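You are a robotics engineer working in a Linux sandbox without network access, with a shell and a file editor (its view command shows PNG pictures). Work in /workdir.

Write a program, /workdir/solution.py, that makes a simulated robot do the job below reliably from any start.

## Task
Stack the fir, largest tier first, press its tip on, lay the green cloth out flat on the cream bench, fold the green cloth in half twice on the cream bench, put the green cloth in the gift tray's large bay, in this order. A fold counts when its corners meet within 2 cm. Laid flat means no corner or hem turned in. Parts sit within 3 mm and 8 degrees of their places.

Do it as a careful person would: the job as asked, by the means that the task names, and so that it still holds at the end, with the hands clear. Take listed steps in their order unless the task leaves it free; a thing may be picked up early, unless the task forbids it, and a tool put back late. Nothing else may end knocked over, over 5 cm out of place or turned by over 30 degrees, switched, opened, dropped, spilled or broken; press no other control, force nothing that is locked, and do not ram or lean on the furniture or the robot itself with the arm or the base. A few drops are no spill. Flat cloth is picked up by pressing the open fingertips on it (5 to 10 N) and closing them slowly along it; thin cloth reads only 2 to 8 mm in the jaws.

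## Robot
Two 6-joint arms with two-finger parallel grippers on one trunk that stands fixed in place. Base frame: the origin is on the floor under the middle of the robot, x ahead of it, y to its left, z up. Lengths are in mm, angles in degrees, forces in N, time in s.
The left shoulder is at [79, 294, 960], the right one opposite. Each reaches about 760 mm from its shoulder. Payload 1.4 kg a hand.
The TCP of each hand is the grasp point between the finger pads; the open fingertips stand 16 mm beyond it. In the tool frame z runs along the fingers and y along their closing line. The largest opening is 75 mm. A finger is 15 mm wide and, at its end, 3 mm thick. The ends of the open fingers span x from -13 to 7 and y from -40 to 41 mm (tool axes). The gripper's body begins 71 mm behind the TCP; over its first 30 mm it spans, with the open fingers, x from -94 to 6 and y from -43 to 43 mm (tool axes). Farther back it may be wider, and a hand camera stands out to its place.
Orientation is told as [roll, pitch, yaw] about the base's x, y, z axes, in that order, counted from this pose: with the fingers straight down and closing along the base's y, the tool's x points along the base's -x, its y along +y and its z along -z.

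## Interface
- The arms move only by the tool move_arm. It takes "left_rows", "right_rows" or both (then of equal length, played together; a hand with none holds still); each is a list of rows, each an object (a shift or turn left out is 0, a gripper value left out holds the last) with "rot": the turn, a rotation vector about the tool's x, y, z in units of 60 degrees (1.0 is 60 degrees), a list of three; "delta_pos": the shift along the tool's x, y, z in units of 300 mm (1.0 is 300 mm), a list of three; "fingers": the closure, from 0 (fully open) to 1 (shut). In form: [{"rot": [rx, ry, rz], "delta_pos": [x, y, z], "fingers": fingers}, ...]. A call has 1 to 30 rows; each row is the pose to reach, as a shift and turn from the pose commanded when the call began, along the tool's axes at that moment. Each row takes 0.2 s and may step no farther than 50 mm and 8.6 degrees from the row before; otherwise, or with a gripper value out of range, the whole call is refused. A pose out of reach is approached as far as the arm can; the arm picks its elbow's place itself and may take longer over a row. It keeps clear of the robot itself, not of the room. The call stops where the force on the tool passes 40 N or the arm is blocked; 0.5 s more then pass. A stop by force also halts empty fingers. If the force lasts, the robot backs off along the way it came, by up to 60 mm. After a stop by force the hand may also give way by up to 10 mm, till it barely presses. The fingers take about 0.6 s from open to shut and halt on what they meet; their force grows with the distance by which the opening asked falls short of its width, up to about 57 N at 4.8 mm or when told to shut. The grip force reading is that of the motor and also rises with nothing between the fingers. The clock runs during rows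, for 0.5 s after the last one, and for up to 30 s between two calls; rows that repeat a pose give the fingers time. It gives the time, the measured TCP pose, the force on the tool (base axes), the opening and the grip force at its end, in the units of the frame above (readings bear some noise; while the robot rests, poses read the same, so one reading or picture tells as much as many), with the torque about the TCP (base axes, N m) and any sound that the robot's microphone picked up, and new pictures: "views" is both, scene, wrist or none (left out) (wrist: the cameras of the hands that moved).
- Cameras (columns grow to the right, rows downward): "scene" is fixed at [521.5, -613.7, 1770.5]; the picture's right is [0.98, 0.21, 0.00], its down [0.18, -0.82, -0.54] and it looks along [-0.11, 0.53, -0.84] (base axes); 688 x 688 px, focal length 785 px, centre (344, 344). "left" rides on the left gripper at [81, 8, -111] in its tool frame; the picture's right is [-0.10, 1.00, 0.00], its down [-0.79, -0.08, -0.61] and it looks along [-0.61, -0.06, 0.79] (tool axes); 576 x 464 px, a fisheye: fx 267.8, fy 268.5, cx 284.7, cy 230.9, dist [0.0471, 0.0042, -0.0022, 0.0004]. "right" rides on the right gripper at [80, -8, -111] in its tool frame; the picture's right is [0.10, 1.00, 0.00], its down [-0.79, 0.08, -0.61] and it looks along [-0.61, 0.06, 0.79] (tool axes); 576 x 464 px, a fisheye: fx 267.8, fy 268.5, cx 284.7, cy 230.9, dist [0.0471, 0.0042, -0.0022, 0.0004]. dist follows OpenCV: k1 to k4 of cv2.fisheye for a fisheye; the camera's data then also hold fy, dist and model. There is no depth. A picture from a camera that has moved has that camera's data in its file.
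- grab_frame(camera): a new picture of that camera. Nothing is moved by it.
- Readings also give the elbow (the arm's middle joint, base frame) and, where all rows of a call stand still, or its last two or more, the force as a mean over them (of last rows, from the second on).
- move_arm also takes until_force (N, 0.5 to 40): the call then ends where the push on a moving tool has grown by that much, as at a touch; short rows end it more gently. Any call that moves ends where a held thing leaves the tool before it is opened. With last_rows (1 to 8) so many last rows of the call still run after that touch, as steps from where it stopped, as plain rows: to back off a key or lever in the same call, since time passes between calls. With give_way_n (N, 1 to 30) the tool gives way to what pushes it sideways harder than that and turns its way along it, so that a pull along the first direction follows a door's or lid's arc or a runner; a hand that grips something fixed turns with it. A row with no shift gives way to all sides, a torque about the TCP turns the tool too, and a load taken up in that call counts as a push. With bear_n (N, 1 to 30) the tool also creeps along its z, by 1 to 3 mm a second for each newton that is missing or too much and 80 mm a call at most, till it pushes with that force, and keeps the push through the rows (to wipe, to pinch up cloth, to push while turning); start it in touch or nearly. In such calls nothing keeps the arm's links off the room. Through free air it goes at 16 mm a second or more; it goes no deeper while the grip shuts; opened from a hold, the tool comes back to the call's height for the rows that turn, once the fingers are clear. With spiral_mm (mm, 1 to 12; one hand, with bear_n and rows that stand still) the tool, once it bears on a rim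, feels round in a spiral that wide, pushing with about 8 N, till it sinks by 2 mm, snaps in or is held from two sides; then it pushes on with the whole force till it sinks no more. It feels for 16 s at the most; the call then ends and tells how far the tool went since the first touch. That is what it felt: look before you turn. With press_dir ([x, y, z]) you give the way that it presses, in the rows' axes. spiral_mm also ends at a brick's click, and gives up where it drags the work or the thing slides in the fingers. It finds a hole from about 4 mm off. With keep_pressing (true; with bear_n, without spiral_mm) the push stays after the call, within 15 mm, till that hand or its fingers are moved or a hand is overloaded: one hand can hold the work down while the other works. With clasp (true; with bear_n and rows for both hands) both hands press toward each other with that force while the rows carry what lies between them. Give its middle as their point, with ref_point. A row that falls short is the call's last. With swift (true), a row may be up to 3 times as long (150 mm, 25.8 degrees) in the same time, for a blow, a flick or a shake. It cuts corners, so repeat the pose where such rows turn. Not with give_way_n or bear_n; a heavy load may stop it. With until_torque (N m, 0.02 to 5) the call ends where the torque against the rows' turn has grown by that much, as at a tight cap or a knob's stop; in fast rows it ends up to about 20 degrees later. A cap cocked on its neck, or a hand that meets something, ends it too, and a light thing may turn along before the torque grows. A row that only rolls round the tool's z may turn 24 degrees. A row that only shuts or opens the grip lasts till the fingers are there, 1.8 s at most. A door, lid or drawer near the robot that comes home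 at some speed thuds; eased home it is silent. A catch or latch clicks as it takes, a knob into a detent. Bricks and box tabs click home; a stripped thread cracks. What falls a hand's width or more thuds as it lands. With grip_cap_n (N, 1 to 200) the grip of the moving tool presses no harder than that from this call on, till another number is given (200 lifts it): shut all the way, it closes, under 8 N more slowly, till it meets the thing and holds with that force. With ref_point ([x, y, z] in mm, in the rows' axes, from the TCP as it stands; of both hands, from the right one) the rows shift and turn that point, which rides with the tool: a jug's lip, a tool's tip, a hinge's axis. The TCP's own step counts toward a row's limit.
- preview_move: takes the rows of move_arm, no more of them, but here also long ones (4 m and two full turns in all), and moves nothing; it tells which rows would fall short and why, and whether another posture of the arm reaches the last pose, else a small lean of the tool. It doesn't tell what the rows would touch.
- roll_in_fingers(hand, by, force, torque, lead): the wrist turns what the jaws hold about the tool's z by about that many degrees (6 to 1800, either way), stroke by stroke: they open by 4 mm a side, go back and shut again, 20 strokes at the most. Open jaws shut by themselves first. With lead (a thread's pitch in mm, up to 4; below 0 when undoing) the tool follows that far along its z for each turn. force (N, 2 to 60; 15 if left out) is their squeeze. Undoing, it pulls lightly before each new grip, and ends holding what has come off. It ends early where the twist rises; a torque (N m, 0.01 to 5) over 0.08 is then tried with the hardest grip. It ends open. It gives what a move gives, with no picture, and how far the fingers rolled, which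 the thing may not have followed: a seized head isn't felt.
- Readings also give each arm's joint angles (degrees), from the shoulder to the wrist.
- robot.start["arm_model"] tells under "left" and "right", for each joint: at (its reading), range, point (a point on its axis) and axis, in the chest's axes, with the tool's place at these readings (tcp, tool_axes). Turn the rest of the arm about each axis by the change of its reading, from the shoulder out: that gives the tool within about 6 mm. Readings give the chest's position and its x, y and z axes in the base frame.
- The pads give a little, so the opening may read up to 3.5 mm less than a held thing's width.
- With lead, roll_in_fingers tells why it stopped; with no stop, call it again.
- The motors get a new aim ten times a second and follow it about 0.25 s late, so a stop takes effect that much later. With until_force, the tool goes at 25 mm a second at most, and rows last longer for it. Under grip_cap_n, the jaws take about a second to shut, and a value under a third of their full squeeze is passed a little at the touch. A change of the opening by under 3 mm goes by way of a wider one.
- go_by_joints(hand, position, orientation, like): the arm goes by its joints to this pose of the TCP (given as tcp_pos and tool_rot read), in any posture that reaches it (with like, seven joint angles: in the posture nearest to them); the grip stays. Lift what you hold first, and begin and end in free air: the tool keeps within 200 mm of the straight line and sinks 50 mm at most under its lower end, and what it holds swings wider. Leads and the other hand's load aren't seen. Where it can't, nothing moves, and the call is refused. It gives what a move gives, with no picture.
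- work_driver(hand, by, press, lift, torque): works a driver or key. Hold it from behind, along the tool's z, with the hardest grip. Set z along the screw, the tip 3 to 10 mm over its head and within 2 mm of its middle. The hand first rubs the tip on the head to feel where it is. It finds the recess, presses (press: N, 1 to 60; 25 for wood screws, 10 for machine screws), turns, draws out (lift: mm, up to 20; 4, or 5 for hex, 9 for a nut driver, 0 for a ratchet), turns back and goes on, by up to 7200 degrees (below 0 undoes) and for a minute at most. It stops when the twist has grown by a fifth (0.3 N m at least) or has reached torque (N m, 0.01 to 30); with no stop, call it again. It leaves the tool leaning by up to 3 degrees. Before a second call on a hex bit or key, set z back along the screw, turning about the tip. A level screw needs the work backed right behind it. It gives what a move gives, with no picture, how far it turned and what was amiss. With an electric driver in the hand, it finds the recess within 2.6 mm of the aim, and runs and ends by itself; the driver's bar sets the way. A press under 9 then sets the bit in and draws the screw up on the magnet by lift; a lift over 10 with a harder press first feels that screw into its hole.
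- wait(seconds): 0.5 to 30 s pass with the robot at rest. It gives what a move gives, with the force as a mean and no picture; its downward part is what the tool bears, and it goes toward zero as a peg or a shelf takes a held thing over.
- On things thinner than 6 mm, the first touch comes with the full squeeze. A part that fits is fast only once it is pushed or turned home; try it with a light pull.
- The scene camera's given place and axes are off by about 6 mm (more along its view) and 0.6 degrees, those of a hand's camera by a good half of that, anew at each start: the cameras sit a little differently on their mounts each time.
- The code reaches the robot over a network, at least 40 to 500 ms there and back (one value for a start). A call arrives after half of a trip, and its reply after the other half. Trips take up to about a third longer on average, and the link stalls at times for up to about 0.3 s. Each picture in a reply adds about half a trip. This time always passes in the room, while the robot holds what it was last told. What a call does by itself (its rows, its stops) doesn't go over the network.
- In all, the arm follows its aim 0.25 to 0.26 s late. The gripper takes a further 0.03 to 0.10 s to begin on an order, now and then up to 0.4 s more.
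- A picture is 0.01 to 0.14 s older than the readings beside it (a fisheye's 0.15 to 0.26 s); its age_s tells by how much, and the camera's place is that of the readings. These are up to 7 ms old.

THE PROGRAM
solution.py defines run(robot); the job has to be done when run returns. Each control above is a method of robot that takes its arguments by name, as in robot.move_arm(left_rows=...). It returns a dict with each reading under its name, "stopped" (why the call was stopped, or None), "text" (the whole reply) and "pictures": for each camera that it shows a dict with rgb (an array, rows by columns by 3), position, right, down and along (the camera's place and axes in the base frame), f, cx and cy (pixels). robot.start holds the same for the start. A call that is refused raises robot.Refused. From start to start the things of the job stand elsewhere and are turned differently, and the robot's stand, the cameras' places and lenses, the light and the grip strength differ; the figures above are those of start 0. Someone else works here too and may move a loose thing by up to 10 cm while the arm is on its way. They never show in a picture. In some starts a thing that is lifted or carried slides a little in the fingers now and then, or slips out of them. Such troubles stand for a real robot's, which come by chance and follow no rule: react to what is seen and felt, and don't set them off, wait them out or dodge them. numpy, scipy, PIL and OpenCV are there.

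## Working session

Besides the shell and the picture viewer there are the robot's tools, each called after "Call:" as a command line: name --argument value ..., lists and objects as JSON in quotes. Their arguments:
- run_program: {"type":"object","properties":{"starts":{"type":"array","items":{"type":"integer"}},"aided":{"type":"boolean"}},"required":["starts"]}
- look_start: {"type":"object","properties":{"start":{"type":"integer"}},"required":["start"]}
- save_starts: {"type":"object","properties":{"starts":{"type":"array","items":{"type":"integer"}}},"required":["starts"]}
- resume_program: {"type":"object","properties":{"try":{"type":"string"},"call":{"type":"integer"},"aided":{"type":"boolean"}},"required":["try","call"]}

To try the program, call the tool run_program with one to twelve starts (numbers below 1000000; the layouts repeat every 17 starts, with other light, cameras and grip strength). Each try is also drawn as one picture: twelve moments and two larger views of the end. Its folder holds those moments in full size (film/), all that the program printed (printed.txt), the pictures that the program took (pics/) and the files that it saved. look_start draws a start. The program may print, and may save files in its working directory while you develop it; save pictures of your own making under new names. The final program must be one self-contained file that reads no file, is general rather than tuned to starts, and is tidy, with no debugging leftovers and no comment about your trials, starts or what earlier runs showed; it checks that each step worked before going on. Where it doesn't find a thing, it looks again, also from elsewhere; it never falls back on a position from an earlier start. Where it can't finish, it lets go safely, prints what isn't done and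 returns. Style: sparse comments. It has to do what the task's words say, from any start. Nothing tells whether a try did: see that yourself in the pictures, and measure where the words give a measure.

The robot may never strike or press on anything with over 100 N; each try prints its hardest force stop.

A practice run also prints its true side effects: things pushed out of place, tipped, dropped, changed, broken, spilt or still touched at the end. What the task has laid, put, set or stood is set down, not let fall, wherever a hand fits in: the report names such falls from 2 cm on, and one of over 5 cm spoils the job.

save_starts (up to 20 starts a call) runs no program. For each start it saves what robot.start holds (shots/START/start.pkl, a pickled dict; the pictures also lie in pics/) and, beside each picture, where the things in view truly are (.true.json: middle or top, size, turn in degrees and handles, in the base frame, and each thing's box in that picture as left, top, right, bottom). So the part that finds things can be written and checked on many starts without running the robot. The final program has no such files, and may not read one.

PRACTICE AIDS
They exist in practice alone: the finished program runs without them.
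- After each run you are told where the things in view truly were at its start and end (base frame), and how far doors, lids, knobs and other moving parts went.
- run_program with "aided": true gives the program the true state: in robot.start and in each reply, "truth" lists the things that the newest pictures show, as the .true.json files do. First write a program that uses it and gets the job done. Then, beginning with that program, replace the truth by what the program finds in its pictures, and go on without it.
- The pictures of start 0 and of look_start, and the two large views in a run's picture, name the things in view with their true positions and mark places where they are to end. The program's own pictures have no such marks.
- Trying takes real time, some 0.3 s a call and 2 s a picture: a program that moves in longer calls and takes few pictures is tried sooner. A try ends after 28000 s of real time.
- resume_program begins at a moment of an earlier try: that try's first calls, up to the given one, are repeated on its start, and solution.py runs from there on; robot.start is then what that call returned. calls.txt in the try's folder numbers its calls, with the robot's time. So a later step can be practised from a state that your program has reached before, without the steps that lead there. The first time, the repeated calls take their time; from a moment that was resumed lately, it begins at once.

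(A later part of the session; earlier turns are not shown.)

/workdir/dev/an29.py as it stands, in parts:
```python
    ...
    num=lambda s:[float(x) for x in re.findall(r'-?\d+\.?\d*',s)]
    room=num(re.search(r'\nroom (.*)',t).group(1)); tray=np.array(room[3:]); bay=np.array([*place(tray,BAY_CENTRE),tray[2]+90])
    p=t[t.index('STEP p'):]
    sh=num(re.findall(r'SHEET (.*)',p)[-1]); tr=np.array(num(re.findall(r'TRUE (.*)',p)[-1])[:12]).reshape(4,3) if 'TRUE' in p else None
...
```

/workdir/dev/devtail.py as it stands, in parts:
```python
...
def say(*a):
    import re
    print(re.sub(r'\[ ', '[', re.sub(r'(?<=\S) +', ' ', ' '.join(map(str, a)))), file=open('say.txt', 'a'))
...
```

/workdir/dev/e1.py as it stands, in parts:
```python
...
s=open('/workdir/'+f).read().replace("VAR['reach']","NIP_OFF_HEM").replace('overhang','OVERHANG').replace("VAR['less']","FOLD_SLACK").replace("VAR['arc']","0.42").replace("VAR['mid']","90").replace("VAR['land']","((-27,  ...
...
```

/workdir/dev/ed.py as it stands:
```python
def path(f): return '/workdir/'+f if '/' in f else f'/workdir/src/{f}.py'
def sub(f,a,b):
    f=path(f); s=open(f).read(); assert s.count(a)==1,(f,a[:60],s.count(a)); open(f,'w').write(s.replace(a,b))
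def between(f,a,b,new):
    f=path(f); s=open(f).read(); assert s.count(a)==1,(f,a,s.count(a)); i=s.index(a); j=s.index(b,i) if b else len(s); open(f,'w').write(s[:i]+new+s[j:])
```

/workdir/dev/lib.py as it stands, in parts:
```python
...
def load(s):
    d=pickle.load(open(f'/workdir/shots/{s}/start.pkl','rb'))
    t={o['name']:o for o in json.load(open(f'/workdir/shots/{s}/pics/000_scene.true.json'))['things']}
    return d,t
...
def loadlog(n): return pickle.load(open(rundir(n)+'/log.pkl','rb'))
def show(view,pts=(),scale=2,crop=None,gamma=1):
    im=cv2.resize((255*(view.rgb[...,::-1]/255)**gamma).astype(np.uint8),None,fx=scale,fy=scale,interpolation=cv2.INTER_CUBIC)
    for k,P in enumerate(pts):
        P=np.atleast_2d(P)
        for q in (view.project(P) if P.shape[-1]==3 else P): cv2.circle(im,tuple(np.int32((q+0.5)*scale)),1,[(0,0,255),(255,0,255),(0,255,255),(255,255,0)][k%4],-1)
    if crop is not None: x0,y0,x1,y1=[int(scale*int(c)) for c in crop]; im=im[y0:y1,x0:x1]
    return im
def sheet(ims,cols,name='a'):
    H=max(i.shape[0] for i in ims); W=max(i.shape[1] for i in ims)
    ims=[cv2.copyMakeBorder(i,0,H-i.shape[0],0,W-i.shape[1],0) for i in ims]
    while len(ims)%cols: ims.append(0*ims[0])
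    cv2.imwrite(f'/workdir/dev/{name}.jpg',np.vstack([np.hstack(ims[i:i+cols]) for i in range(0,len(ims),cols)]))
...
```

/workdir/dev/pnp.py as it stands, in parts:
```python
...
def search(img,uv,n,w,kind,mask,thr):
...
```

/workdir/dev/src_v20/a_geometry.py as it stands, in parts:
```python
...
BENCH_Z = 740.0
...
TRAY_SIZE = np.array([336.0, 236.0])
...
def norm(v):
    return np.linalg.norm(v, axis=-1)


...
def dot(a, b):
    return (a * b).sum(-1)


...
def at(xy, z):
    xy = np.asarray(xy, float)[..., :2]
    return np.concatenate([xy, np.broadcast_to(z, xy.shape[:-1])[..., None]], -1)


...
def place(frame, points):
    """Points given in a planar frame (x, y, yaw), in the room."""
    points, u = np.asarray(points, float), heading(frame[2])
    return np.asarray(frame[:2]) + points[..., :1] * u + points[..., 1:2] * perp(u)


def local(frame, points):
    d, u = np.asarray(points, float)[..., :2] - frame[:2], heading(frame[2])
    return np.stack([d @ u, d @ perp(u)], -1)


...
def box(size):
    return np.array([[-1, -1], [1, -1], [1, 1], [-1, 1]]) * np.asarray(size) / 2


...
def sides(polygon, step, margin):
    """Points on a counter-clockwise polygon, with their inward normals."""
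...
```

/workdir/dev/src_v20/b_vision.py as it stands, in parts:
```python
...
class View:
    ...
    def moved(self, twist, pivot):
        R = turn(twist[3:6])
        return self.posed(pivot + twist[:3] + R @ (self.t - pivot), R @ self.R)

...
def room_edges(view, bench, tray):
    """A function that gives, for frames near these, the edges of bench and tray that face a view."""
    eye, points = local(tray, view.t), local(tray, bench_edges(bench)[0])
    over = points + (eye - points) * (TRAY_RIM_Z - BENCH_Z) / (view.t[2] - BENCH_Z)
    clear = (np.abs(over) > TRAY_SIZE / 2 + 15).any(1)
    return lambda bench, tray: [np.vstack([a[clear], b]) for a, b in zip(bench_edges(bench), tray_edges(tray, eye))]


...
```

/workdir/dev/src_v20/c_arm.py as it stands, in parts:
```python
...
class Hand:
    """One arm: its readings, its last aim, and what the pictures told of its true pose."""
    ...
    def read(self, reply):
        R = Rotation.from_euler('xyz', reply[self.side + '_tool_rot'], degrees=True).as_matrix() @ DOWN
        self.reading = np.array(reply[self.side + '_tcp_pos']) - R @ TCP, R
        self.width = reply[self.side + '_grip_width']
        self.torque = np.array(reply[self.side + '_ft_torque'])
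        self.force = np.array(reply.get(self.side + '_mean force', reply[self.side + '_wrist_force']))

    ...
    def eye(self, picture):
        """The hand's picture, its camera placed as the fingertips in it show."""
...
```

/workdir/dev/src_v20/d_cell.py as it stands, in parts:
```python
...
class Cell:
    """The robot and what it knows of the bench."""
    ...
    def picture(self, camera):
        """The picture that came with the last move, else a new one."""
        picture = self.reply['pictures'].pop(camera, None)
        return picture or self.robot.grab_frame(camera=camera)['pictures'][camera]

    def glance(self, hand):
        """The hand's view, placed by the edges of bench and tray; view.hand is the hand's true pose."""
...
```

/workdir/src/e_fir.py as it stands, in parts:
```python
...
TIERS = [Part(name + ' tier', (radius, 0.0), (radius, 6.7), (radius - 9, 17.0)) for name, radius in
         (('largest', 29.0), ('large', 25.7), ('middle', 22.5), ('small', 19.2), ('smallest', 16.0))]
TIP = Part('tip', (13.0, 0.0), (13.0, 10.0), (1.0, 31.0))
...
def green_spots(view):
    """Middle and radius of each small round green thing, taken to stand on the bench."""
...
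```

```bash
cd /workdir; cat src/b_vision.py; cat src/a_geometry.py | sed -n 1,40p; ls runs/063_start173 runs/063_start173/pics | head -30
```

```text
# ------------------------------------------------------------------ vision

class View:
    """A picture with its camera."""

    def __init__(self, picture):
        self.rgb = np.asarray(picture['rgb'], np.float32)
        self.t = np.array(picture['position'], float)
        self.R = np.array([picture[k] for k in ('right', 'down', 'along')], float).T
        self.f = np.array([picture['f'], picture.get('fy', picture['f'])])
        self.c = np.array([picture['cx'], picture['cy']])
        self.lens = picture.get('dist') if picture.get('model') == 'fisheye' else None
        soft = cv2.GaussianBlur(self.rgb, (0, 0), 0.7)
        self.red, self.grey = 2 * soft[..., 0] - soft[..., 1], soft.mean(2)
        tint = (soft[..., 1] + 1) / (soft[..., 0] + 1)
        pale = (self.grey >= np.percentile(self.grey, 70)) & (np.abs(tint - 0.98) < 0.09)
        balanced = soft[..., 0] * (np.median(tint[pale]) if pale.any() else 1)
        self.green = (soft[..., 1] - balanced) / (soft[..., 1] + balanced + 20)
        self.blind = np.ones(self.grey.shape, bool)
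        self.blind[2:-2, 2:-2] = False
        if self.lens is not None:
            v, u = np.indices(self.grey.shape)
            self.blind |= np.hypot(u - self.c[0], v - self.c[1]) > 1.07 * self.f[0]

    def posed(self, t, R):
        view = copy.copy(self)
        view.t, view.R = t, R
        return view

    def moved(self, twist, pivot):
        R = turn(twist[3:6])
        return self.posed(pivot + twist[:3] + R @ (self.t - pivot), R @ self.R)

    def bend(self, angle):
        return angle * (1 + sum(k * angle ** (2 * i + 2) for i, k in enumerate(self.lens)))

    def project(self, points):
        q = (np.asarray(points, float) - self.t) @ self.R
        if self.lens is None:
            return self.c + self.f * q[..., :2] / np.maximum(q[..., 2:], 1)
        angle = np.minimum(np.arctan2(norm(q[..., :2]), q[..., 2]), 1.6)
        return self.c + self.f * unit(q[..., :2]) * self.bend(angle)[..., None]

    def rays(self, pixels):
        q = (np.asarray(pixels, float) - self.c) / self.f
        if self.lens is not None:
            angles = np.linspace(0, 1.5, 300)
            q = unit(q) * np.tan(np.interp(norm(q), self.bend(angles), angles))[..., None]
        return unit(at(q, 1.0)) @ self.R.T

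    def cast(self, pixels, z):
        rays = self.rays(pixels)
        return (self.t + rays * ((z - self.t[2]) / np.minimum(rays[..., 2:], -1e-3)))[..., :2]

    def sample(self, image, points):
        return pick(image, self.project(points))

    def normals(self, points, inward):
        """Picture normals of level edges, toward the side that inward names."""
        pixels = self.project(points)
        n = perp(unit(self.project(points + at(perp(inward), 0.0)) - pixels))
        return n * np.sign(((self.project(points + at(inward, 0.0)) - pixels) * n).sum(1))[:, None]


def pick(image, pixels):
    where = [pixels[..., 1], pixels[..., 0]]
    if image.dtype == bool:
        return map_coordinates(image.view(np.uint8), where, order=0, mode='nearest') > 0
    return map_coordinates(image, where, order=1, mode='nearest')


def grid(low, high, step):
    return np.stack(np.meshgrid(*(np.arange(a, b, step) for a, b in zip(low, high)), indexing='ij'), -1)


def scan_edges(image, blind, pixels, normals, reach, contrast, apart):
    """Rising edges along each normal, with no far stronger one so many pixels apart: their offsets and weights from 0 to 1."""
    s = np.arange(-np.ceil(reach + apart) - 2, np.ceil(reach + apart) + 2.1, 0.5)
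    line = pixels[:, None] + s[:, None] * normals[:, None]
    profile = sum(pick(image, line + k * perp(normals)[:, None]) for k in (-1, 0, 1)) / 3
    hidden = pick(blind, line)
    rise = profile[:, 4:] - profile[:, :-4]
    a, b, c = rise[:, :-2], rise[:, 1:-1], rise[:, 2:]
    peak = (b >= a) & (b > c) & (b > contrast / 3) & ~hidden[:, :-6] & ~hidden[:, 6:]
    peak &= b > 0.75 * maximum_filter1d(b, 4 * apart + 1)
    offsets = s[3:-3] + 0.25 * np.clip((a - c) / np.minimum(a - 2 * b + c, -1e-9), -1, 1)
    return offsets, peak * np.minimum(b / contrast, 1)


def fit_edges(image, blind, draw, cov, contrast, noise=1.0, apart=0):
    """Fit a model's outline to a picture, starting from zero parameters with covariance cov.

    draw(x) gives the outline's pixels and its normals toward the brighter side.
    Returns x, the information that the picture gave, and which points were matched.
    """
    def linearise(x):
        pixels, normals = draw(x)
        steps = [((draw(x + e)[0] - pixels) * normals).sum(1) for e in np.eye(len(x)) * 0.05]
        return pixels, normals, np.array(steps).T / 0.05

    rng = np.random.default_rng(0)
    prior = np.linalg.inv(cov)
    x, spread = np.zeros(len(cov)), 1.5 * cov
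    for _ in range(12):
        pixels, normals, J = linearise(x)
        shown = ~pick(blind, pixels)
        if shown.sum() < 4:
            return x, np.zeros_like(cov), np.zeros(len(pixels), bool)
        width = np.median(np.sqrt(((J @ spread) * J).sum(1))[shown])
        if width < 0.8:
            break
        offsets, weights = scan_edges(image, blind, pixels, normals, min(4 * width + 3, 80), contrast, apart)
        blur = max(2.0, 0.8 * width)
        score = cv2.GaussianBlur(weights, (2 * int(3 * blur) + 1, 1), blur) * blur * 2.5
        score = np.pad(np.minimum(score, 1), ((0, 0), (1, 1)))
        tries = rng.multivariate_normal(np.zeros(len(x)), spread, 1500)
        index = np.clip(np.rint(2 * tries @ J.T).astype(int) + score.shape[1] // 2, 0, score.shape[1] - 1)
        merit = score[np.arange(len(J)), index].sum(1) - 0.15 * (((x + tries) @ prior) * (x + tries)).sum(1)
        best = tries[np.argsort(merit)[-60:]]
        x, spread = x + best.mean(0), 0.9 * np.atleast_2d(np.cov(best.T)) + 0.12 * spread
    for reach in (3.0, 2.0, 1.5, 1.2):
        pixels, normals, J = linearise(x)
        offsets, weights = scan_edges(image, blind, pixels, normals, 1.5 * reach, contrast, apart)
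        weights = weights * np.exp(-(offsets / reach) ** 2)
        rows, nearest = np.arange(len(J)), weights.argmax(1)
        offset, weight = offsets[rows, nearest], weights[rows, nearest]
        info = J.T @ (J * weight[:, None]) / noise ** 2
        x = x + np.linalg.solve(info + prior, J.T @ (weight * offset) / noise ** 2 - prior @ x)
    return x, info, weight > 0.2


def tray_walls(step):
    """Points on the middle of the tray's walls and divider, with their normals."""
    points, normals = sides(box(TRAY_SIZE - 6), step, 10)
    x = BAY_CENTRE[0] - BAY_SIZE / 2 - 3
    divider = along([x, -BAY_SIZE / 2], [x, BAY_SIZE / 2], step, 8)
    return np.vstack([points, divider]), np.vstack([normals, np.tile([1.0, 0.0], (len(divider), 1))])


def bench_edges(bench):
    """Points on the bench's edges, with the directions toward their brighter side."""
    points, inward = sides(box(BENCH_SIZE), 16, 10)
    return at(place(bench, points), BENCH_Z), place([0, 0, bench[2]], inward)


def tray_edges(tray, eye):
    """The same for those edges of the tray's rim that face the eye (given in the tray's frame)."""
    walls, normals = tray_walls(10)
    normals = normals * np.where(dot(walls - eye, normals) > 0, 1, -1)[:, None]
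    return at(place(tray, walls - 3 * normals), TRAY_RIM_Z), place([0, 0, tray[2]], normals)


def room_edges(view, bench, tray):
    """A function that gives, for frames near these, the edges of bench and tray that face a view."""
    eye, points = local(tray, view.t), local(tray, bench_edges(bench)[0])
    over = points + (eye - points) * (TRAY_RIM_Z - BENCH_Z) / (view.t[2] - BENCH_Z)
    clear = (np.abs(over) > TRAY_SIZE / 2 + 15).any(1)
    return lambda bench, tray: [np.vstack([a[clear], b]) for a, b in zip(bench_edges(bench), tray_edges(tray, eye))]


def search_outline(view, points, bright, z, yaws, bench=None):
    """The planar frames at which an outline, brighter toward its normals, fits best; on the bench, if given."""
    step, low = 2.0, np.array([0.0, -800.0])
    room = at(grid(low, [1100, 800], step), z)
    plan = cv2.GaussianBlur(np.log(view.sample(view.grey, room) + 15), (0, 0), 0.8)
    usable = ~view.sample(view.blind, room)
    if bench is not None:
        usable &= (np.abs(local(bench, room)) < BENCH_SIZE / 2 + 60).all(-1)
    slope = np.stack(np.gradient(plan), -1) * usable[..., None]
    slope = (slope / (norm(slope)[..., None] + 0.04)).astype(np.float32)
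    found, frames = [], []
    for yaw in yaws:
        cells = np.rint(place([0, 0, yaw], points) / step).astype(int)
        corner = cells.min(0)
        pattern = np.zeros((*(cells.max(0) - corner + 1), 2), np.float32)
        pattern[tuple((cells - corner).T)] = place([0, 0, yaw], bright)
        scores = cv2.matchTemplate(slope, pattern, cv2.TM_CCORR)
        for _ in range(4):
            _, score, _, spot = cv2.minMaxLoc(scores)
            found.append((score, *(low + (np.array(spot[::-1]) - corner) * step), yaw))
            cv2.circle(scores, spot, 12, 0, -1)
    for _, *frame in sorted(found, reverse=True):
        if all(norm(other[:2] - frame[:2]) > 24 for other in frames):
            frames.append(np.array(frame))
    return frames[:4]


def find_tray(view, bench):
    """The tray's frame in a view whose pose is known, or None."""
    def fit(tray):
        def draw(x):
            edge, bright = tray_edges(tray + x, local(tray, view.t))
            return view.project(edge), view.normals(edge, bright)

        x, _, matched = fit_edges(view.grey, view.blind, draw, np.diag([9.0, 9.0, 0.6]), 25)
        return matched.mean(), 1 - pick(view.blind, draw(x)[0]).mean(), tray + x

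    walls, normals = tray_walls(3)
    trays = search_outline(view, np.vstack([walls - 3 * normals, walls + 3 * normals]),
                           np.vstack([normals, -normals]), TRAY_RIM_Z, np.arange(-30, 30.1, 1.5), bench)
    matched, shown, tray = max(map(fit, trays), key=lambda option: option[0])
    say('   tray fit', round(matched, 2), round(shown, 2))  #dev
    return tray if matched > max(0.5, 0.75 * shown) else None


def fit_room(view, frames, edges, cov):
    """Fit a camera's pose and some frames to their edges. Returns the matched and the shown share, the view and the frames."""
    def draw(x):
        trial = view.moved(x, view.t)
        edge, bright = edges(*(frames + x[6:].reshape(-1, 3)))
        return trial.project(edge), trial.normals(edge, bright)

    x, _, matched = fit_edges(np.sqrt(view.grey), view.blind, draw, cov, 1.1, apart=5)
    return matched.mean(), 1 - pick(view.blind, draw(x)[0]).mean(), view.moved(x, view.t), *(frames + x[6:].reshape(-1, 3))


def find_room(view):
    """The scene camera's corrected pose and the frames of the bench and the tray, or None."""
    def doubts(frames, points, spread):
        """The covariance of camera and frames, given that some points already lie within a few pixels of their places."""
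        def pixels(x):
            return view.moved(x, view.t).project(points(*(frames + x[6:].reshape(-1, 3)))).ravel()

        cov = np.diag(np.square([7, 7, 7, 0.5, 0.5, 0.5] + [12, 12, 0.7] * len(frames)))
        cov[:3, :3] += 15 ** 2 * np.outer(view.R[:, 2], view.R[:, 2])
        J = np.array([pixels(e) - pixels(0 * e) for e in np.eye(len(cov))]).T / spread
        return np.linalg.inv(np.linalg.inv(cov) + 2 * J.T @ J / len(J))

    points, inward = sides(box(BENCH_SIZE), 4, 10)
    benches = search_outline(view, np.vstack([points + k * inward for k in range(-8, 9, 2)]),
                             np.tile(inward, (9, 1)), BENCH_Z, np.arange(-10, 10.1, 1.0))
    fits = [fit_room(view, [bench], bench_edges, doubts([bench], lambda frame: at(frame, BENCH_Z), spread))
            for bench in benches for spread in (2, 4, 7)]
    say('   room fits', [(round(f[0], 2), round(f[1], 2)) for f in fits])  #dev
    for matched, shown, view, bench in sorted(fits, key=lambda fit: fit[1] - 2 * fit[0])[:4]:
        tray = find_tray(view, bench) if matched > max(0.25, 0.7 * shown) else None
        if tray is not None:
            fits = [fit_room(view, [bench, tray], room_edges(view, bench, tray),
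                             doubts([bench, tray], lambda _, frame: at(frame, BENCH_Z), spread)) for spread in (0.5, 1, 1.5, 2, 3)]
            say('   joint', [round(f[0], 2) for f in fits])  #dev
            return max(fits, key=lambda fit: fit[0])[2:]
    return None


"""Stack the fir, then flatten and fold the cloth and pack it into the gift tray.

Lengths are in mm and angles in degrees. A hand's pose is the point between
its fingertips and its rotation matrix.
"""
import copy
import itertools

import cv2
import numpy as np
from scipy.ndimage import gaussian_filter1d, map_coordinates, maximum_filter1d
from scipy.optimize import least_squares, linear_sum_assignment
from scipy.spatial.distance import cdist
from scipy.spatial.transform import Rotation

BENCH_Z = 740.0
BENCH_SIZE = np.array([580.0, 900.0])
TRAY_SIZE = np.array([336.0, 236.0])
TRAY_RIM_Z = BENCH_Z + 30
TRAY_FLOOR_Z = BENCH_Z + 5
BAY_CENTRE = np.array([50.0, 0.0])
BAY_SIZE = 224.0
SMALL_BAY = np.array([-115.0, 0.0]), np.array([94.0, BAY_SIZE])

UP = np.array([0.0, 0.0, 1.0])
DOWN = np.diag([-1.0, 1.0, -1.0])


class Failed(Exception):
    """A step that could not be done."""


# ---------------------------------------------------------------- geometry

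def norm(v):
    return np.linalg.norm(v, axis=-1)


def unit(v):
    v = np.asarray(v, float)
runs/063_start173:
calls.txt
film
film.png
log.pkl
pics
printed.txt
say.txt
solution.py
stash.pkl

runs/063_start173/pics:
000_left.json
000_left.png
000_right.json
000_right.png
000_scene.json
000_scene.png
006_scene.json
006_scene.png
007_right.json
007_right.png
009_right.json
009_right.png
010_right.json
010_right.png
021_right.json
021_right.png
022_right.json
022_right.png
```

```bash
cd /workdir; cat > dev/t40.py <<'E'
import sys; sys.path.insert(0,'dev')
from lib import *
log=loadlog('63:173')
bench=np.array([562.,-111.4,-0.3]); tray=np.array([485.6,-406.1,-0.3])
ims=[]
k=[i for i,l in enumerate(log) if 'right' in l[2].get('pictures',{})]
print(k[:12])
for i in k:
    if not 25<i<29: continue
    rep=log[i][2]; h=Hand('right',rep); v=h.eye(rep['pictures']['right']); p,R=h.reading
    for tw in ([13.1,-24.3,8.5,-2.5,-0.7,1.1],[6,-17,1,-1.5,-0.4,1]):
        w=v.moved(np.array(tw),p); P,_=room_edges(w,bench,tray)(bench,tray)
        ims.append(show(w,[P,TIERS[1].points+[568.8,-164.5,740]],1.5))
sheet(ims,2)
E
python3 dev/t40.py
```

```text
[0, 6, 7, 8, 16, 17, 27, 30, 33, 36, 39, 40]
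```

View /workdir/dev/a.jpg

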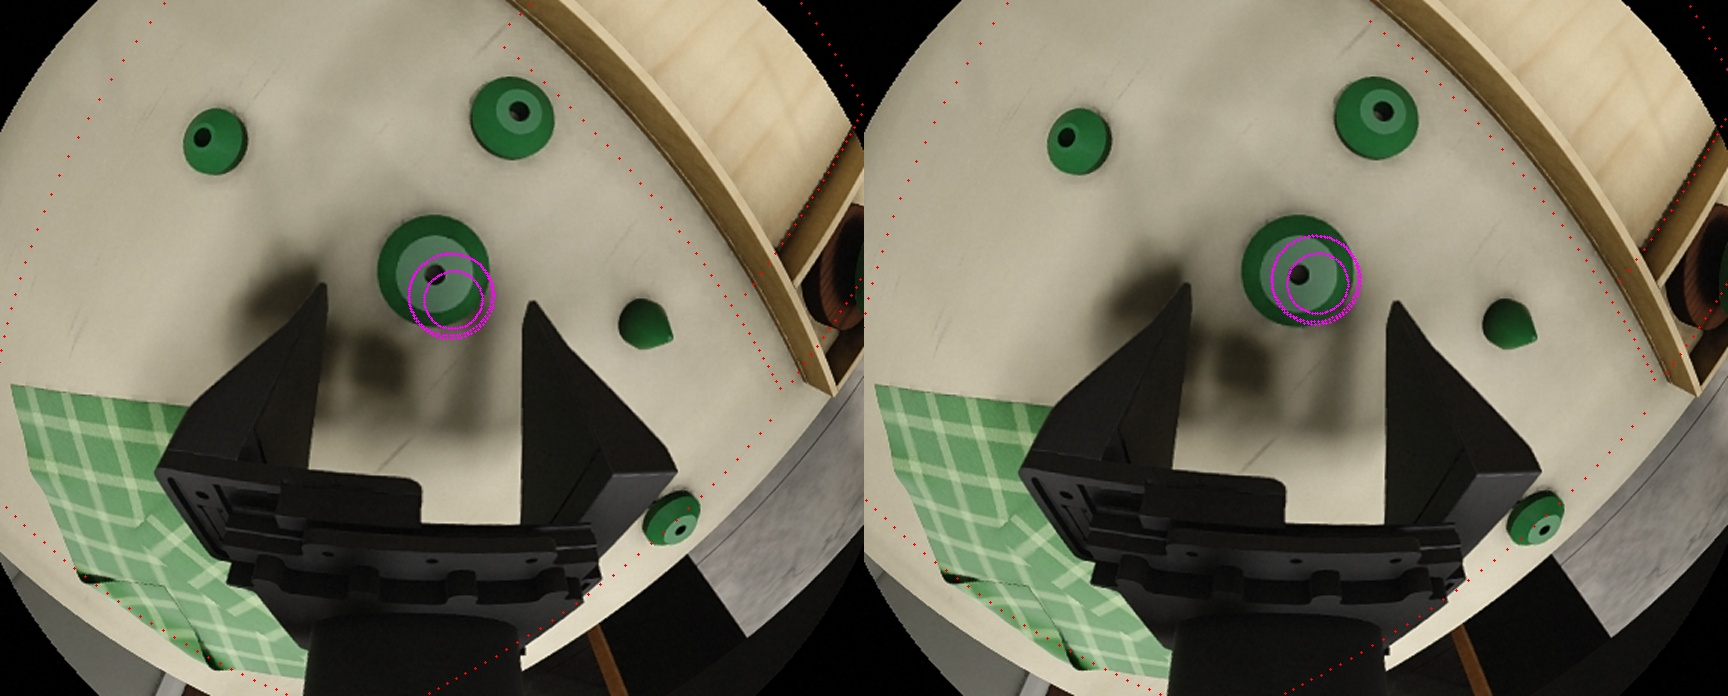

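```bash
cd /workdir; cat > dev/t40.py <<'E'
import sys; sys.path.insert(0,'dev')
from lib import *
log=loadlog('63:173')
bench=np.array([562.,-111.4,-0.3]); tray=np.array([485.6,-406.1,-0.3])
ims=[]
k=[i for i,l in enumerate(log) if 'right' in l[2].get('pictures',{})]
h=Hand('right',log[0][2])
for i in k[1:7]:
    rep=log[i][2]; h.read(rep); v=h.eye(rep['pictures']['right']); p,R=h.reading
    print(i,p,(v.t-rep['pictures']['right']['position'])@R,[t[-1:] for t in h.tip_pixels])
    if i==27:
      for tw in ([13.1,-24.3,8.5,-2.5,-0.7,1.1],[6,-17,1,-1.5,-0.4,1]):
        w=v.moved(np.array(tw),p); P,_=room_edges(w,bench,tray)(bench,tray)
        ims.append(show(w,[P,TIERS[1].points+[568.8,-164.5,740]],1.5))
sheet(ims,2)
E
python3 dev/t40.py
```

```text
6 [ 407.  -198.7 1008.1] [-1.9  0.9 -2.1] [[array([214. , 187.9])], [array([355. , 200.1])]]
7 [ 372.7 -125.4  928.9] [-2.7  0.9 -1.9] [[array([213.9, 188.6])], [array([355. , 200.1])]]
8 [ 430.5 -141.   788.1] [-2.4  0.2 -1.9] [[array([215.4, 184.9])], [array([354.9, 200.6])]]
16 [ 386.6 -297.1  887.1] [-2.2  0.6 -2.1] [[array([215.4, 184.9])], [array([354.9, 200.6])]]
17 [ 363.6 -343.9  882.3] [-2.1  0.4 -1.9] [[array([215.4, 184.9])], [array([354.9, 200.6])]]
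27 [ 561.5 -141.7  780.8] [-2.4  0.2 -2.8] [[array([215.4, 184.9])], [array([354.7, 200.1])]]
```

View /workdir/dev/a.jpg

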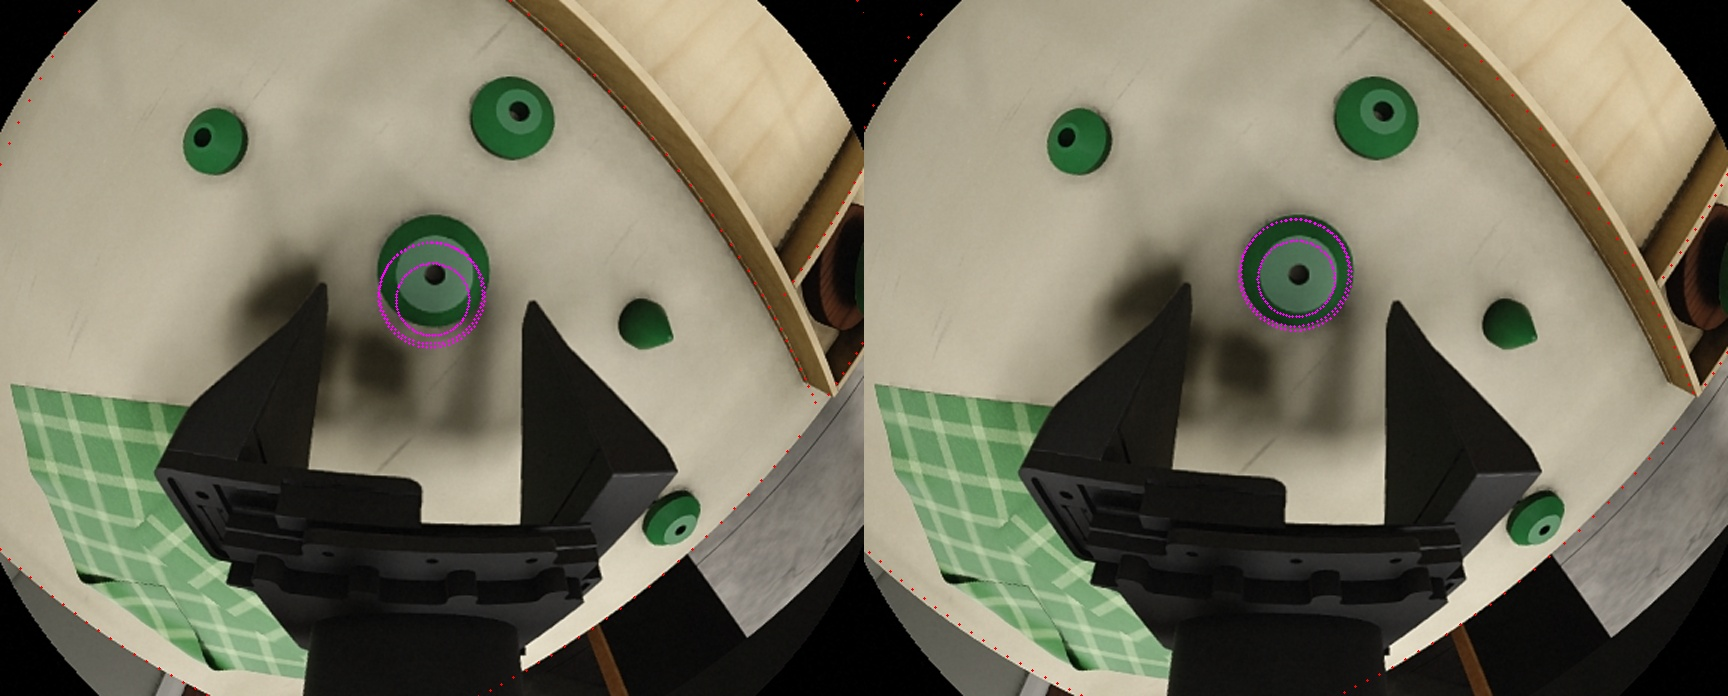

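```bash
cd /workdir; cat runs/063_start173/pics/007_right.json | head -c 600; echo; cat > dev/an30.py <<'E'
import glob,re,sys,numpy as np
num=lambda s:[float(x) for x in re.findall(r'-?\d+\.?\d*',s)]
E=[]
for d in sorted(glob.glob('/workdir/runs/0[456]*_start*')):
    if int(d.split('/')[-1][:3])<int(sys.argv[1]): continue
    try: L=open(d+'/say.txt').read().split('\n')
    except: continue
    for i,l in enumerate(L):
        if l.startswith('pick '):
            c=np.array(num(l)[:2]); g=[m for m in L[i+1:i+6] if 'glance' in m]; s=[m for m in L[i+1:i+7] if 'spots' in m]
            if not s or not g: continue
            S=np.array(num(s[0])).reshape(-1,3)
            if not len(S): continue
            e=np.linalg.norm(S[:,:2]-c,axis=1).min(); E.append(e)
            if 6.5<e<30 and '173' not in d: print(d.split('/')[-1],l[5:20],round(e,1),g[0][:100])
print(len(E),np.percentile(E,[50,80,90,95]))
E
python3 dev/an30.py 45
```

```text
{"position": [298.9, -207.5, 1111.5], "right": [-0.094, 0.9954, -0.0202], "down": [0.6169, 0.0742, 0.7835], "along": [0.7814, 0.0611, -0.621], "f": 267.8, "cx": 284.7, "cy": 230.9, "fy": 268.5, "dist": [0.0471, 0.0042, -0.0022, 0.0004], "model": "fisheye", "age_s": 0.201}
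046_start88 largest tier ri 7.3    glance right 43 / 50 twist [-1. -1.9 3.1 -1.3 -0.5 1.6] x [7. -7.1 8. -0.5 -0.7 0.3] sd [5.6 5.8 
046_start88 middle tier rig 8.4    glance? right 16 / 17 twist [4. -8.3 6.3 -1.8 -1.5 2.1] x [-2.5 -2.4 2. -0.1 0.1 -0. ] sd [10.4 1
054_start109 largest tier ri 6.9    glance right 54 / 55 twist [-11.5 -6.9 1.1 -4.1 1.8 -0.7] x [6.5 2.9 -1.9 0.7 0.3 0.1] sd [4.6 5.
055_start117 largest tier ri 6.7    glance right 55 / 60 twist [18.5 -12.1 -30.5 -0.6 4.7 -3. ] x [-13.6 -4.2 6.2 -0.2 2.1 -0. ] sd [
055_start117 small tier righ 6.7    glance right 49 / 50 twist [6.4 -8.4 -10.4 0.6 4.3 -0.5] x [0.2 -0.9 -0.3 -0.1 -0.2 -0.2] sd [3.2
055_start117 tip right [614. 8.1    glance right 83 / 83 twist [8.8 -6.8 -12.2 1.2 3.5 -0.6] x [-1. 0.4 0.9 0. -0. 0.1] sd [3.2 3.4 4
055_start119 largest tier ri 7.8    glance right 41 / 45 twist [-9.9 -1.6 2. -0.5 -0.3 -5.6] x [0.6 0.7 1.4 0.1 0.3 -0.5] sd [6.1 7. 
055_start119 smallest tier r 7.1    glance right 49 / 49 twist [-9.3 -3.5 -4.5 1. 0.6 -5.6] x [-1.2 -1.5 -1.8 -0.2 0.5 0. ] sd [3. 3.
059_start135 largest tier ri 6.9    glance right 51 / 53 twist [-8.2 10.4 3.2 1.1 -3.6 -4.2] x [2.1 -0.3 -2.4 0. 0.2 0.1] sd [3.3 3.5
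059_start136 large tier righ 8.9    glance right 37 / 39 twist [-4. -16.2 -7. 0.4 0.8 -5.3] x [-0.9 -0.8 -3.9 -0.4 0.3 -0.1] sd [5.6 
059_start139 middle tier rig 12.1    glance right 25 / 27 twist [2.1 5.6 1. -1.4 -1.1 1.4] x [0.8 -9.4 3.5 -1.6 -0.5 0.2] sd [3.3 3.7 
059_start139 middle tier rig 8.9    glance right 16 / 16 twist [2.8 -3.6 3.9 -2.9 -1.6 1.5] x [-0.2 -0.5 0.5 -0.1 -0.1 0.1] sd [1.4 1
059_start142 large tier righ 7.3    glance right 38 / 47 twist [0.6 0.8 -0.6 0.8 -3. -3.3] x [1.6 1.7 5.3 0.3 -0.2 0. ] sd [3.8 4.1 5
059_start142 middle tier rig 8.0    glance right 39 / 44 twist [0.4 3. -0.4 0.6 -3.2 -3.1] x [-2.4 4.7 1.3 0.5 0.5 -0.1] sd [3.6 4.4 
063_start176 large tier righ 8.4    glance right 31 / 35 twist [-9. 2. 2. 1.1 -3.2 -3. ] x [-0.9 2.3 -2.8 0.3 0.1 -0. ] sd [3.8 3.8 4
063_start176 middle tier rig 7.6    glance right 41 / 45 twist [-11. 4. -2.2 1.1 -2.9 -2.9] x [-0.9 2.3 2.3 0.1 0.2 0.1] sd [3.7 4.3 
063_start185 largest tier ri 7.5    glance right 53 / 57 twist [5.1 -22.2 -1.5 -1.2 3.7 -3.6] x [0.1 3.1 1.1 0.6 -0.1 0.3] sd [5.8 6.
063_start185 large tier righ 10.2    glance right 61 / 61 twist [9. -19.9 -1.7 0.3 3. 0.1] x [-8.7 1.4 -21.3 0.4 2.4 -0.4] sd [4.7 6.3
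719 [ 1.58113883  3.46004558  5.34049151 10.25508893]
```

```bash
cd /workdir; nproc; python3 - <<'E'
import sys; sys.path.insert(0,'dev')
from ed import *
sub('b_vision',"self.R = np.array([picture[k] for k in ('right', 'down', 'along')], float).T","self.R = Rotation.from_matrix([picture[k] for k in ('right', 'down', 'along')]).as_matrix().T")
from lib import *
log=loadlog('63:173'); print(log[8][0],list(log[8][1].keys()),[k for k in log[8][2].keys()]); print(log[8][2].get('truth')[:3]); print([t['name'] for t in log[0][2].get('truth')])
E
ls -d runs/0[456]*/log.pkl | wc -l; df -h /workdir | tail -1
```

```text
2
move_arm ['right_rows', 'views'] ['stopped', 'text', 'time_s', 'left_tcp_pos', 'left_tool_rot', 'left_wrist_force', 'left_mean force', 'left_ft_torque', 'left_grip_width', 'left_gripper_force', 'left_joint angles', 'left_elbow', 'right_tcp_pos', 'right_tool_rot', 'right_wrist_force', 'right_mean force', 'right_ft_torque', 'right_grip_width', 'right_gripper_force', 'right_joint angles', 'right_elbow', "right joints allow a turn about the tool's z of", 'chest position', 'chest axes', 'truth', 'pictures']
[{'name': 'largest fir tier', 'centre': [432.0, -137.0, 748.0], 'size': [58.0, 58.0, 17.0], 'yaw': -89.0, 'tilt': 0, 'foot_top_z': [740.0, 757.0]}, {'name': 'large fir tier', 'centre': [564.0, -148.0, 748.0], 'size': [51.0, 51.0, 17.0], 'yaw': -126.0, 'tilt': 0, 'foot_top_z': [740.0, 757.0]}, {'name': 'middle fir tier', 'centre': [327.0, -132.0, 748.0], 'size': [45.0, 45.0, 17.0], 'yaw': 52.0, 'tilt': 0, 'foot_top_z': [740.0, 757.0]}]
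['largest fir tier', 'large fir tier', 'middle fir tier', 'small fir tier', 'smallest fir tier', 'fir tip', 'green cloth', 'cream bench', "gift tray's large bay", 'fir tree foot', 'gift tray']
118
/dev/vda        252G   27G   55G  33% /
```

```bash
cd /workdir; cat > dev/t41.py <<'E'
import sys,re,os; sys.path.insert(0,'dev')
os.environ['OMP_NUM_THREADS']='1'; os.environ['OPENBLAS_NUM_THREADS']='1'
import lib
from lib import *
cv2.setNumThreads(1)
num=lambda s:[float(x) for x in re.findall(r'-?\d+\.?\d*',s)]
var=sys.argv[1]
old=lib.room_edges
def with_foot(view,bench,tray):
    f=old(view,bench,tray)
    pts,inw=sides(box(TRAY_SIZE),STEP,10); m=dot(pts-local(tray,view.t),inw)>15
    def g(b,t):
        P,N=f(b,t)
        return np.vstack([P,at(place(t,pts[m]),BENCH_Z)]),np.vstack([N,place([0,0,t[2]],-inw[m])])
    return g
STEP=10
if var.startswith('foot'): lib.room_edges=with_foot; STEP=int(var[4:] or 10)
class Rb: pass
out={}
for d in sorted(glob.glob('/workdir/runs/0[456]*_start*')):
    n=int(d.split('/')[-1][:3]); s=int(d.split('start')[1])
    if not (n in (59,60,63) or (n,s) in ((46,88),(55,117),(55,119),(54,109))): continue
    t=open(d+'/say.txt').read()
    if '\nroom' not in t or 'STEP b' not in t: continue
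    room=num(re.search(r'\nroom (.*)',t).group(1)); end=int(re.findall(r'\n  \. (\d+) ',t.split('STEP c')[0])[-1])
    log=pickle.load(open(d+'/log.pkl','rb')); r=Rb(); r.start=log[0][2]; cell=Cell(r); cell.bench,cell.tray=np.array(room[:3]),np.array(room[3:])
    tg=[np.array([*o['centre'][:2],0]) for l in log[:8] for o in l[2].get('truth') or [] if o['name']=='gift tray'][0]
    E=[];M=[]
    for i in range(1,min(end,120)):
        name,args,rep=log[i]
        if 'right_tcp_pos' in rep:
            for h in cell.hands: h.read(rep)
        if name!='move_arm': continue
        for h in cell.hands:
            if h.side in rep.get('pictures',{}):
                said=[]; lib.say=lambda *a: said.append(a)
                cell.reply={'pictures':dict(rep['pictures'])}; v=cell.glance(h); M.append((said[0][2]/max(said[0][4],1),'?' in said[0][0]))
                for o in rep.get('truth') or []:
                    part=[p for p in TIERS+[TIP] if o['name']==('fir tip' if p is TIP else p.name.replace(' tier',' fir tier'))]
                    if not part or o['tilt']>2 or o['foot_top_z'][0]>741: continue
                    c=place(cell.tray,local(tg,np.array(o['centre'])))
                    if norm(c-v.hand[0][:2])<30 and v.hand[0][2]<860:
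                        sp=[(norm(q-c),r_-part[0].radius) for q,r_ in green_spots(v)]
                        if sp: E.append(min(sp))
    E=np.array(E); M=np.array(M); out[d]=E,M
    print(d.split('/')[-1],s%17,E[:6,0],E[:6,1],'match %.2f doubts %d'%(M[:,0].mean(),M[:,1].sum()),flush=True)
A=np.vstack([e[:6] for e,_ in out.values()]); print(len(A),np.percentile(A[:,0],[50,80,90,95,99]),np.percentile(np.abs(A[:,1]),[50,80,90,95,99]))
E
(python3 dev/t41.py base > dev/o1.txt 2>&1 &) ; python3 dev/t41.py foot > dev/o2.txt 2>&1; sleep 10; paste -d'\n' dev/o1.txt dev/o2.txt | awk '{print substr($0,1,130)}'
```

```text
046_start88 3 [8.5 0.7 1.8 1.5 0.7 1.3] [2.1 0.5 0.7 0.6 0.4 0.3] match 0.98 doubts 2
046_start88 3 [2.2 0.6 1.8 1.5 0.7 1.3] [0.8 0.5 0.7 0.6 0.4 0.3] match 0.99 doubts 1
054_start109 7 [1.4 0.3 0.6 0.1 0.7 1.5] [0.6 0.5 0.3 0.4 0.5 0.1] match 0.98 doubts 0
054_start109 7 [1.3 0.3 0.7 0.1 0.7 1.4] [0.6 0.5 0.3 0.4 0.5 0.2] match 0.97 doubts 0
055_start117 15 [0.2 0.2 0.3 1.1 1.  1.1] [0.4 0.3 0.3 0.1 0.8 0.2] match 0.98 doubts 0
055_start117 15 [0.2 0.1 0.3 1.  1.  1.1] [0.4 0.3 0.3 0.2 0.8 0.2] match 0.97 doubts 0
055_start119 0 [1.1 2.6 1.7 0.6 0.7 0.6] [0.9 0.9 0.2 0.  0.3 0. ] match 0.94 doubts 1
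055_start119 0 [1.2 0.4 1.9 0.6 0.8 0.5] [ 0.9  0.5  0.3 -0.   0.3  0. ] match 0.96 doubts 0
059_start134 15 [0.3 2.7 0.6 0.9 1.3 0.7] [0.4 0.9 0.4 0.5 0.3 0.3] match 0.98 doubts 0
059_start134 15 [0.4 3.3 0.7 1.  1.2 0.7] [0.4 0.9 0.5 0.5 0.3 0.3] match 0.98 doubts 0
059_start135 16 [4.3 5.4 7.8 3.1 4.2 6.2] [1.3 1.1 1.3 0.9 0.5 0.6] match 0.89 doubts 0
059_start135 16 [3.7 4.7 3.5 3.2 4.  0.9] [1.2 1.  1.  0.8 0.4 0.3] match 0.90 doubts 0
059_start136 0 [8.5 1.6 0.6 0.7 1.4 0.2] [2.2 0.3 0.4 0.2 0.2 0.3] match 0.96 doubts 1
059_start136 0 [8.5 2.3 0.8 1.1 1.4 0.3] [2.2 0.4 0.5 0.2 0.2 0.4] match 0.96 doubts 1
059_start137 1 [2.2 1.1 0.5 0.9 0.3 0.2] [ 0.6  0.6  0.3  0.1  0.1 -0.1] match 0.89 doubts 0
059_start137 1 [2.5 1.3 0.6 1.2 0.4 0.2] [ 0.6  0.6  0.3  0.1  0.1 -0.1] match 0.89 doubts 0
059_start138 2 [0.2 3.2 0.8 1.4 1.  0.8] [0.5 0.3 0.5 0.5 0.4 0.2] match 0.99 doubts 0
059_start138 2 [0.3 3.3 1.  1.4 1.  1.1] [0.6 0.3 0.5 0.5 0.4 0.2] match 0.98 doubts 0
059_start139 3 [ 2.2  0.9 10.4 10.5  0.4  1.8] [0.8 0.6 0.8 0.9 0.3 0.2] match 0.98 doubts 0
059_start139 3 [2.5 1.6 0.8 0.8 0.5 0.9] [0.8 0.7 0.5 0.4 0.3 0.2] match 0.98 doubts 0
059_start140 4 [1.  2.5 0.8 1.2 1.  1.3] [0.7 0.6 0.7 0.5 0.4 0.2] match 0.90 doubts 1
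059_start140 4 [2.6 2.3 0.8 3.5 1.3 1.7] [1.4 0.7 0.7 1.1 0.5 0.3] match 0.90 doubts 1
059_start142 6 [2.1 1.3 3.7 1.1 0.2 0.8] [1.2 0.6 0.9 0.3 0.1 0. ] match 0.94 doubts 0
059_start142 6 [2.  2.1 3.6 1.1 0.2 1.1] [1.2 0.6 0.9 0.3 0.2 0. ] match 0.94 doubts 0
059_start143 7 [1.  0.6 2.1 0.3 0.7 0.7] [0.2 0.4 0.2 0.3 0.4 0.2] match 0.97 doubts 0
059_start143 7 [1.  0.6 2.2 0.2 0.7 1.3] [0.2 0.4 0.2 0.3 0.4 0.2] match 0.97 doubts 0
059_start144 8 [2.6 0.8 1.1 3.  1.6 1.9] [1.5 0.5 0.  0.4 0.3 0.1] match 0.94 doubts 0
059_start144 8 [2.7 0.9 1.1 3.  1.7 1.9] [1.5 0.5 0.  0.4 0.3 0.1] match 0.95 doubts 0
059_start145 9 [0.5 0.7 1.3 0.7 1.7 1.8] [0.7 0.7 0.3 0.6 0.3 0.2] match 0.97 doubts 0
059_start145 9 [0.9 1.1 1.3 1.3 2.1 2.1] [0.8 0.8 0.3 0.7 0.3 0.2] match 0.97 doubts 0
059_start96 11 [5.3 0.4 0.9 1.4 1.2 0.8] [ 0.8  0.4 -0.1  0.4  0.2  0. ] match 0.98 doubts 1
059_start96 11 [3.2 0.9 0.8 1.4 1.3 0.2] [1.  0.6 0.  0.4 0.2 0.1] match 0.99 doubts 0
060_start140 4 [2.4 2.6 0.7 1.4 1.1 1.6] [1.4 0.7 0.7 0.5 0.4 0.3] match 0.91 doubts 1
060_start140 4 [2.6 2.5 0.8 1.4 1.3 1.7] [1.4 0.7 0.7 0.5 0.4 0.3] match 0.91 doubts 0
060_start146 10 [6.4 3.6 1.6 1.5 1.6 1. ] [1.8 0.3 0.3 0.4 0.3 0.3] match 0.96 doubts 0
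060_start146 10 [5.6 3.4 1.3 1.7 1.2 1. ] [1.5 0.3 0.4 0.4 0.3 0.3] match 0.96 doubts 0
060_start147 11 [4.2 0.2 1.1 0.5 1.1 1.7] [0.5 0.4 0.1 0.2 0.2 0. ] match 0.96 doubts 1
060_start147 11 [1.5 0.4 1.1 0.6 1.3 1.7] [0.6 0.4 0.1 0.3 0.2 0. ] match 0.98 doubts 0
060_start148 12 [1.2 0.5 1.1 1.5 1.2 0.9] [0.8 0.5 0.6 0.4 0.4 0.2] match 0.98 doubts 0
060_start148 12 [1.5 0.5 1.  1.5 1.2 0.5] [0.9 0.5 0.6 0.4 0.4 0.2] match 0.98 doubts 0
060_start149 13 [1.3 2.  1.7 1.4 1.2 0.5] [ 0.8  0.8  0.9  0.4  0.2 -0.1] match 0.93 doubts 1
060_start149 13 [1.4 1.9 2.5 1.4 1.4 0.5] [ 0.8  0.8  0.7  0.4  0.2 -0.1] match 0.93 doubts 0
060_start150 14 [1.2 1.3 1.  0.6 1.3 0.6] [0.7 0.4 0.5 0.5 0.4 0.2] match 0.98 doubts 0
060_start150 14 [1.4 1.3 1.7 0.6 1.7 1.2] [0.7 0.5 0.6 0.5 0.5 0.3] match 0.99 doubts 0
060_start151 15 [0.4 3.3 0.3 1.3 1.8 0.8] [0.3 0.7 0.4 0.6 0.1 0.2] match 0.98 doubts 0
060_start151 15 [0.5 4.4 0.3 1.3 1.7 0.9] [0.4 0.8 0.4 0.6 0.1 0.3] match 0.98 doubts 0
060_start152 16 [0.7 2.4 1.  1.6 2.5 2.3] [0.3 0.6 0.4 0.4 0.2 0.1] match 0.92 doubts 0
060_start152 16 [1.  2.2 1.3 1.5 2.3 2.2] [0.4 0.6 0.5 0.4 0.1 0. ] match 0.93 doubts 0
060_start153 0 [2.1 3.2 0.5 1.1 1.1 0.4] [0.7 0.6 0.3 0.2 0.  0.2] match 0.98 doubts 0
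060_start153 0 [2.2 3.6 0.1 1.4 1.1 0.8] [0.7 0.6 0.3 0.2 0.  0.2] match 0.98 doubts 0
060_start154 1 [3.3 0.8 1.3 5.2 0.4 2.3] [0.6 0.6 0.5 0.4 0.2 0.2] match 0.89 doubts 1
060_start154 1 [4.  0.8 1.4 5.1 0.3 2.4] [0.7 0.6 0.6 0.4 0.2 0.2] match 0.91 doubts 0
060_start155 2 [0.5 2.7 0.7 0.8 1.1 1. ] [0.5 0.2 0.5 0.4 0.4 0.3] match 0.99 doubts 0
060_start155 2 [0.6 2.7 0.9 0.9 1.1 1. ] [0.5 0.2 0.5 0.4 0.4 0.3] match 0.97 doubts 0
060_start156 3 [2.8 1.4 0.7 0.3 1.1 0.6] [0.7 0.5 0.4 0.2 0.1 0.1] match 0.99 doubts 0
060_start156 3 [3.3 2.  0.8 0.4 1.  0.6] [0.9 0.6 0.4 0.2 0.1 0.2] match 0.99 doubts 0
063_start171 1 [3.6 1.1 0.8 1.6 0.5 0.2] [ 0.8  0.6  0.3  0.2  0.1 -0.1] match 0.91 doubts 0
063_start171 1 [3.8 1.3 0.9 1.7 0.5 0.3] [ 0.8  0.6  0.3  0.2  0.1 -0.1] match 0.91 doubts 0
063_start172 2 [0.4 1.3 0.6 1.1 1.1 1.3] [0.4 0.3 0.4 0.4 0.2 0.1] match 0.99 doubts 0
063_start172 2 [0.5 1.3 0.9 1.1 1.1 1.7] [0.4 0.3 0.4 0.4 0.2 0.2] match 0.97 doubts 0
063_start173 3 [ 9.2 11.7 11.4 11.5 12.1  0.4] [ 1.8  1.6  1.6  1.5  1.4 -0.1] match 0.88 doubts 0
063_start173 3 [1.5 0.4 0.8 0.9 0.5 0.4] [ 0.7  0.5  0.5  0.5  0.5 -0.1] match 0.98 doubts 0
063_start174 4 [1.1 1.6 1.3 1.6 0.4 0.6] [0.6 0.3 0.6 0.5 0.2 0. ] match 0.92 doubts 0
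063_start174 4 [1.3 1.5 1.3 1.8 0.4 0.4] [0.7 0.3 0.6 0.6 0.2 0. ] match 0.92 doubts 0
063_start176 6 [2.3 2.9 3.8 1.3 1.1 1. ] [ 1.6  0.8  0.9  0.4  0.3 -0. ] match 0.94 doubts 0
063_start176 6 [1.6 3.4 3.7 1.3 1.2 1.3] [ 1.6  0.8  0.9  0.4  0.3 -0. ] match 0.94 doubts 0
063_start177 7 [1.5 0.2 1.1 0.7 0.5 1.1] [0.2 0.5 0.4 0.5 0.5 0.3] match 0.96 doubts 0
063_start177 7 [1.5 0.3 1.  0.8 0.5 1.4] [0.2 0.5 0.4 0.5 0.5 0.3] match 0.96 doubts 0
063_start179 9 [0.1 0.1 1.3 1.8 0.5 1.3] [0.6 0.6 0.3 0.7 0.5 0.4] match 0.98 doubts 0
063_start179 9 [0.6 0.7 1.3 2.2 0.8 1.7] [0.7 0.8 0.4 0.8 0.5 0.4] match 0.97 doubts 0
063_start181 11 [2.6 0.1 1.2 0.9 1.4 0.7] [0.9 0.4 0.3 0.4 0.3 0.1] match 0.98 doubts 0
063_start181 11 [2.5 0.3 1.2 0.9 1.4 0.5] [0.9 0.4 0.3 0.4 0.3 0.2] match 0.98 doubts 0
063_start184 14 [0.7 2.8 1.1 0.7 1.1 0.5] [0.4 0.5 0.6 0.5 0.4 0.2] match 0.98 doubts 0
063_start184 14 [0.7 2.8 1.6 0.6 1.3 0.9] [0.4 0.5 0.6 0.5 0.4 0.3] match 0.99 doubts 0
063_start185 15 [0.4 2.6 7.8 3.4 1.3 1.1] [ 0.2  0.7 -0.7  0.7 -0.1  0.5] match 0.98 doubts 0
063_start185 15 [0.2 3.6 7.7 4.4 1.3 1.4] [ 0.2  0.8 -0.7  0.7 -0.1  0.6] match 0.98 doubts 0
063_start186 16 [3.6 1.9 4.  2.3 3.  4.4] [1.4 0.5 1.  0.7 0.1 0.4] match 0.91 doubts 1
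063_start186 16 [3.8 1.9 4.2 2.8 3.  5.8] [1.4 0.5 1.  0.6 0.1 0.2] match 0.92 doubts 0
063_start209 5 [4.7 1.3 0.1 2.4 1.1 3.5] [1.6 0.6 0.8 0.6 0.3 0.4] match 0.92 doubts 1
063_start209 5 [4.5 1.3 2.6 2.4 1.2 3.5] [0.9 0.6 0.3 0.5 0.3 0.2] match 0.92 doubts 1
240 [ 1.1  2.4  3.6  6.2 11.5] [0.4 0.7 0.9 1.4 1.8]
240 [1.3 2.3 3.3 3.8 5.7] [0.4 0.7 0.8 1.  1.5]
```

```bash
cd /workdir; sed -i 's/sides(box(TRAY_SIZE),STEP,10)/sides(box(TRAY_SIZE+float(sys.argv[2])),STEP,10)/' dev/t41.py; (python3 dev/t41.py foot 1.2 > dev/o1.txt 2>&1 &) ; python3 dev/t41.py foot -1.2 > dev/o2.txt 2>&1; sleep 8; tail -qn1 dev/o1.txt dev/o2.txt; for f in 1 2; do awk '{m+=$(NF-2); d+=$NF} END {print m, d}' <(head -40 dev/o$f.txt); done
```

```text
240 [1.7 3.8 4.7 5.4 7.2] [0.5 0.9 1.2 1.4 1.8]
240 [1.  1.9 2.8 3.3 5.6] [0.3 0.6 0.7 0.8 1.3]
38.08 4
38.16 4
```

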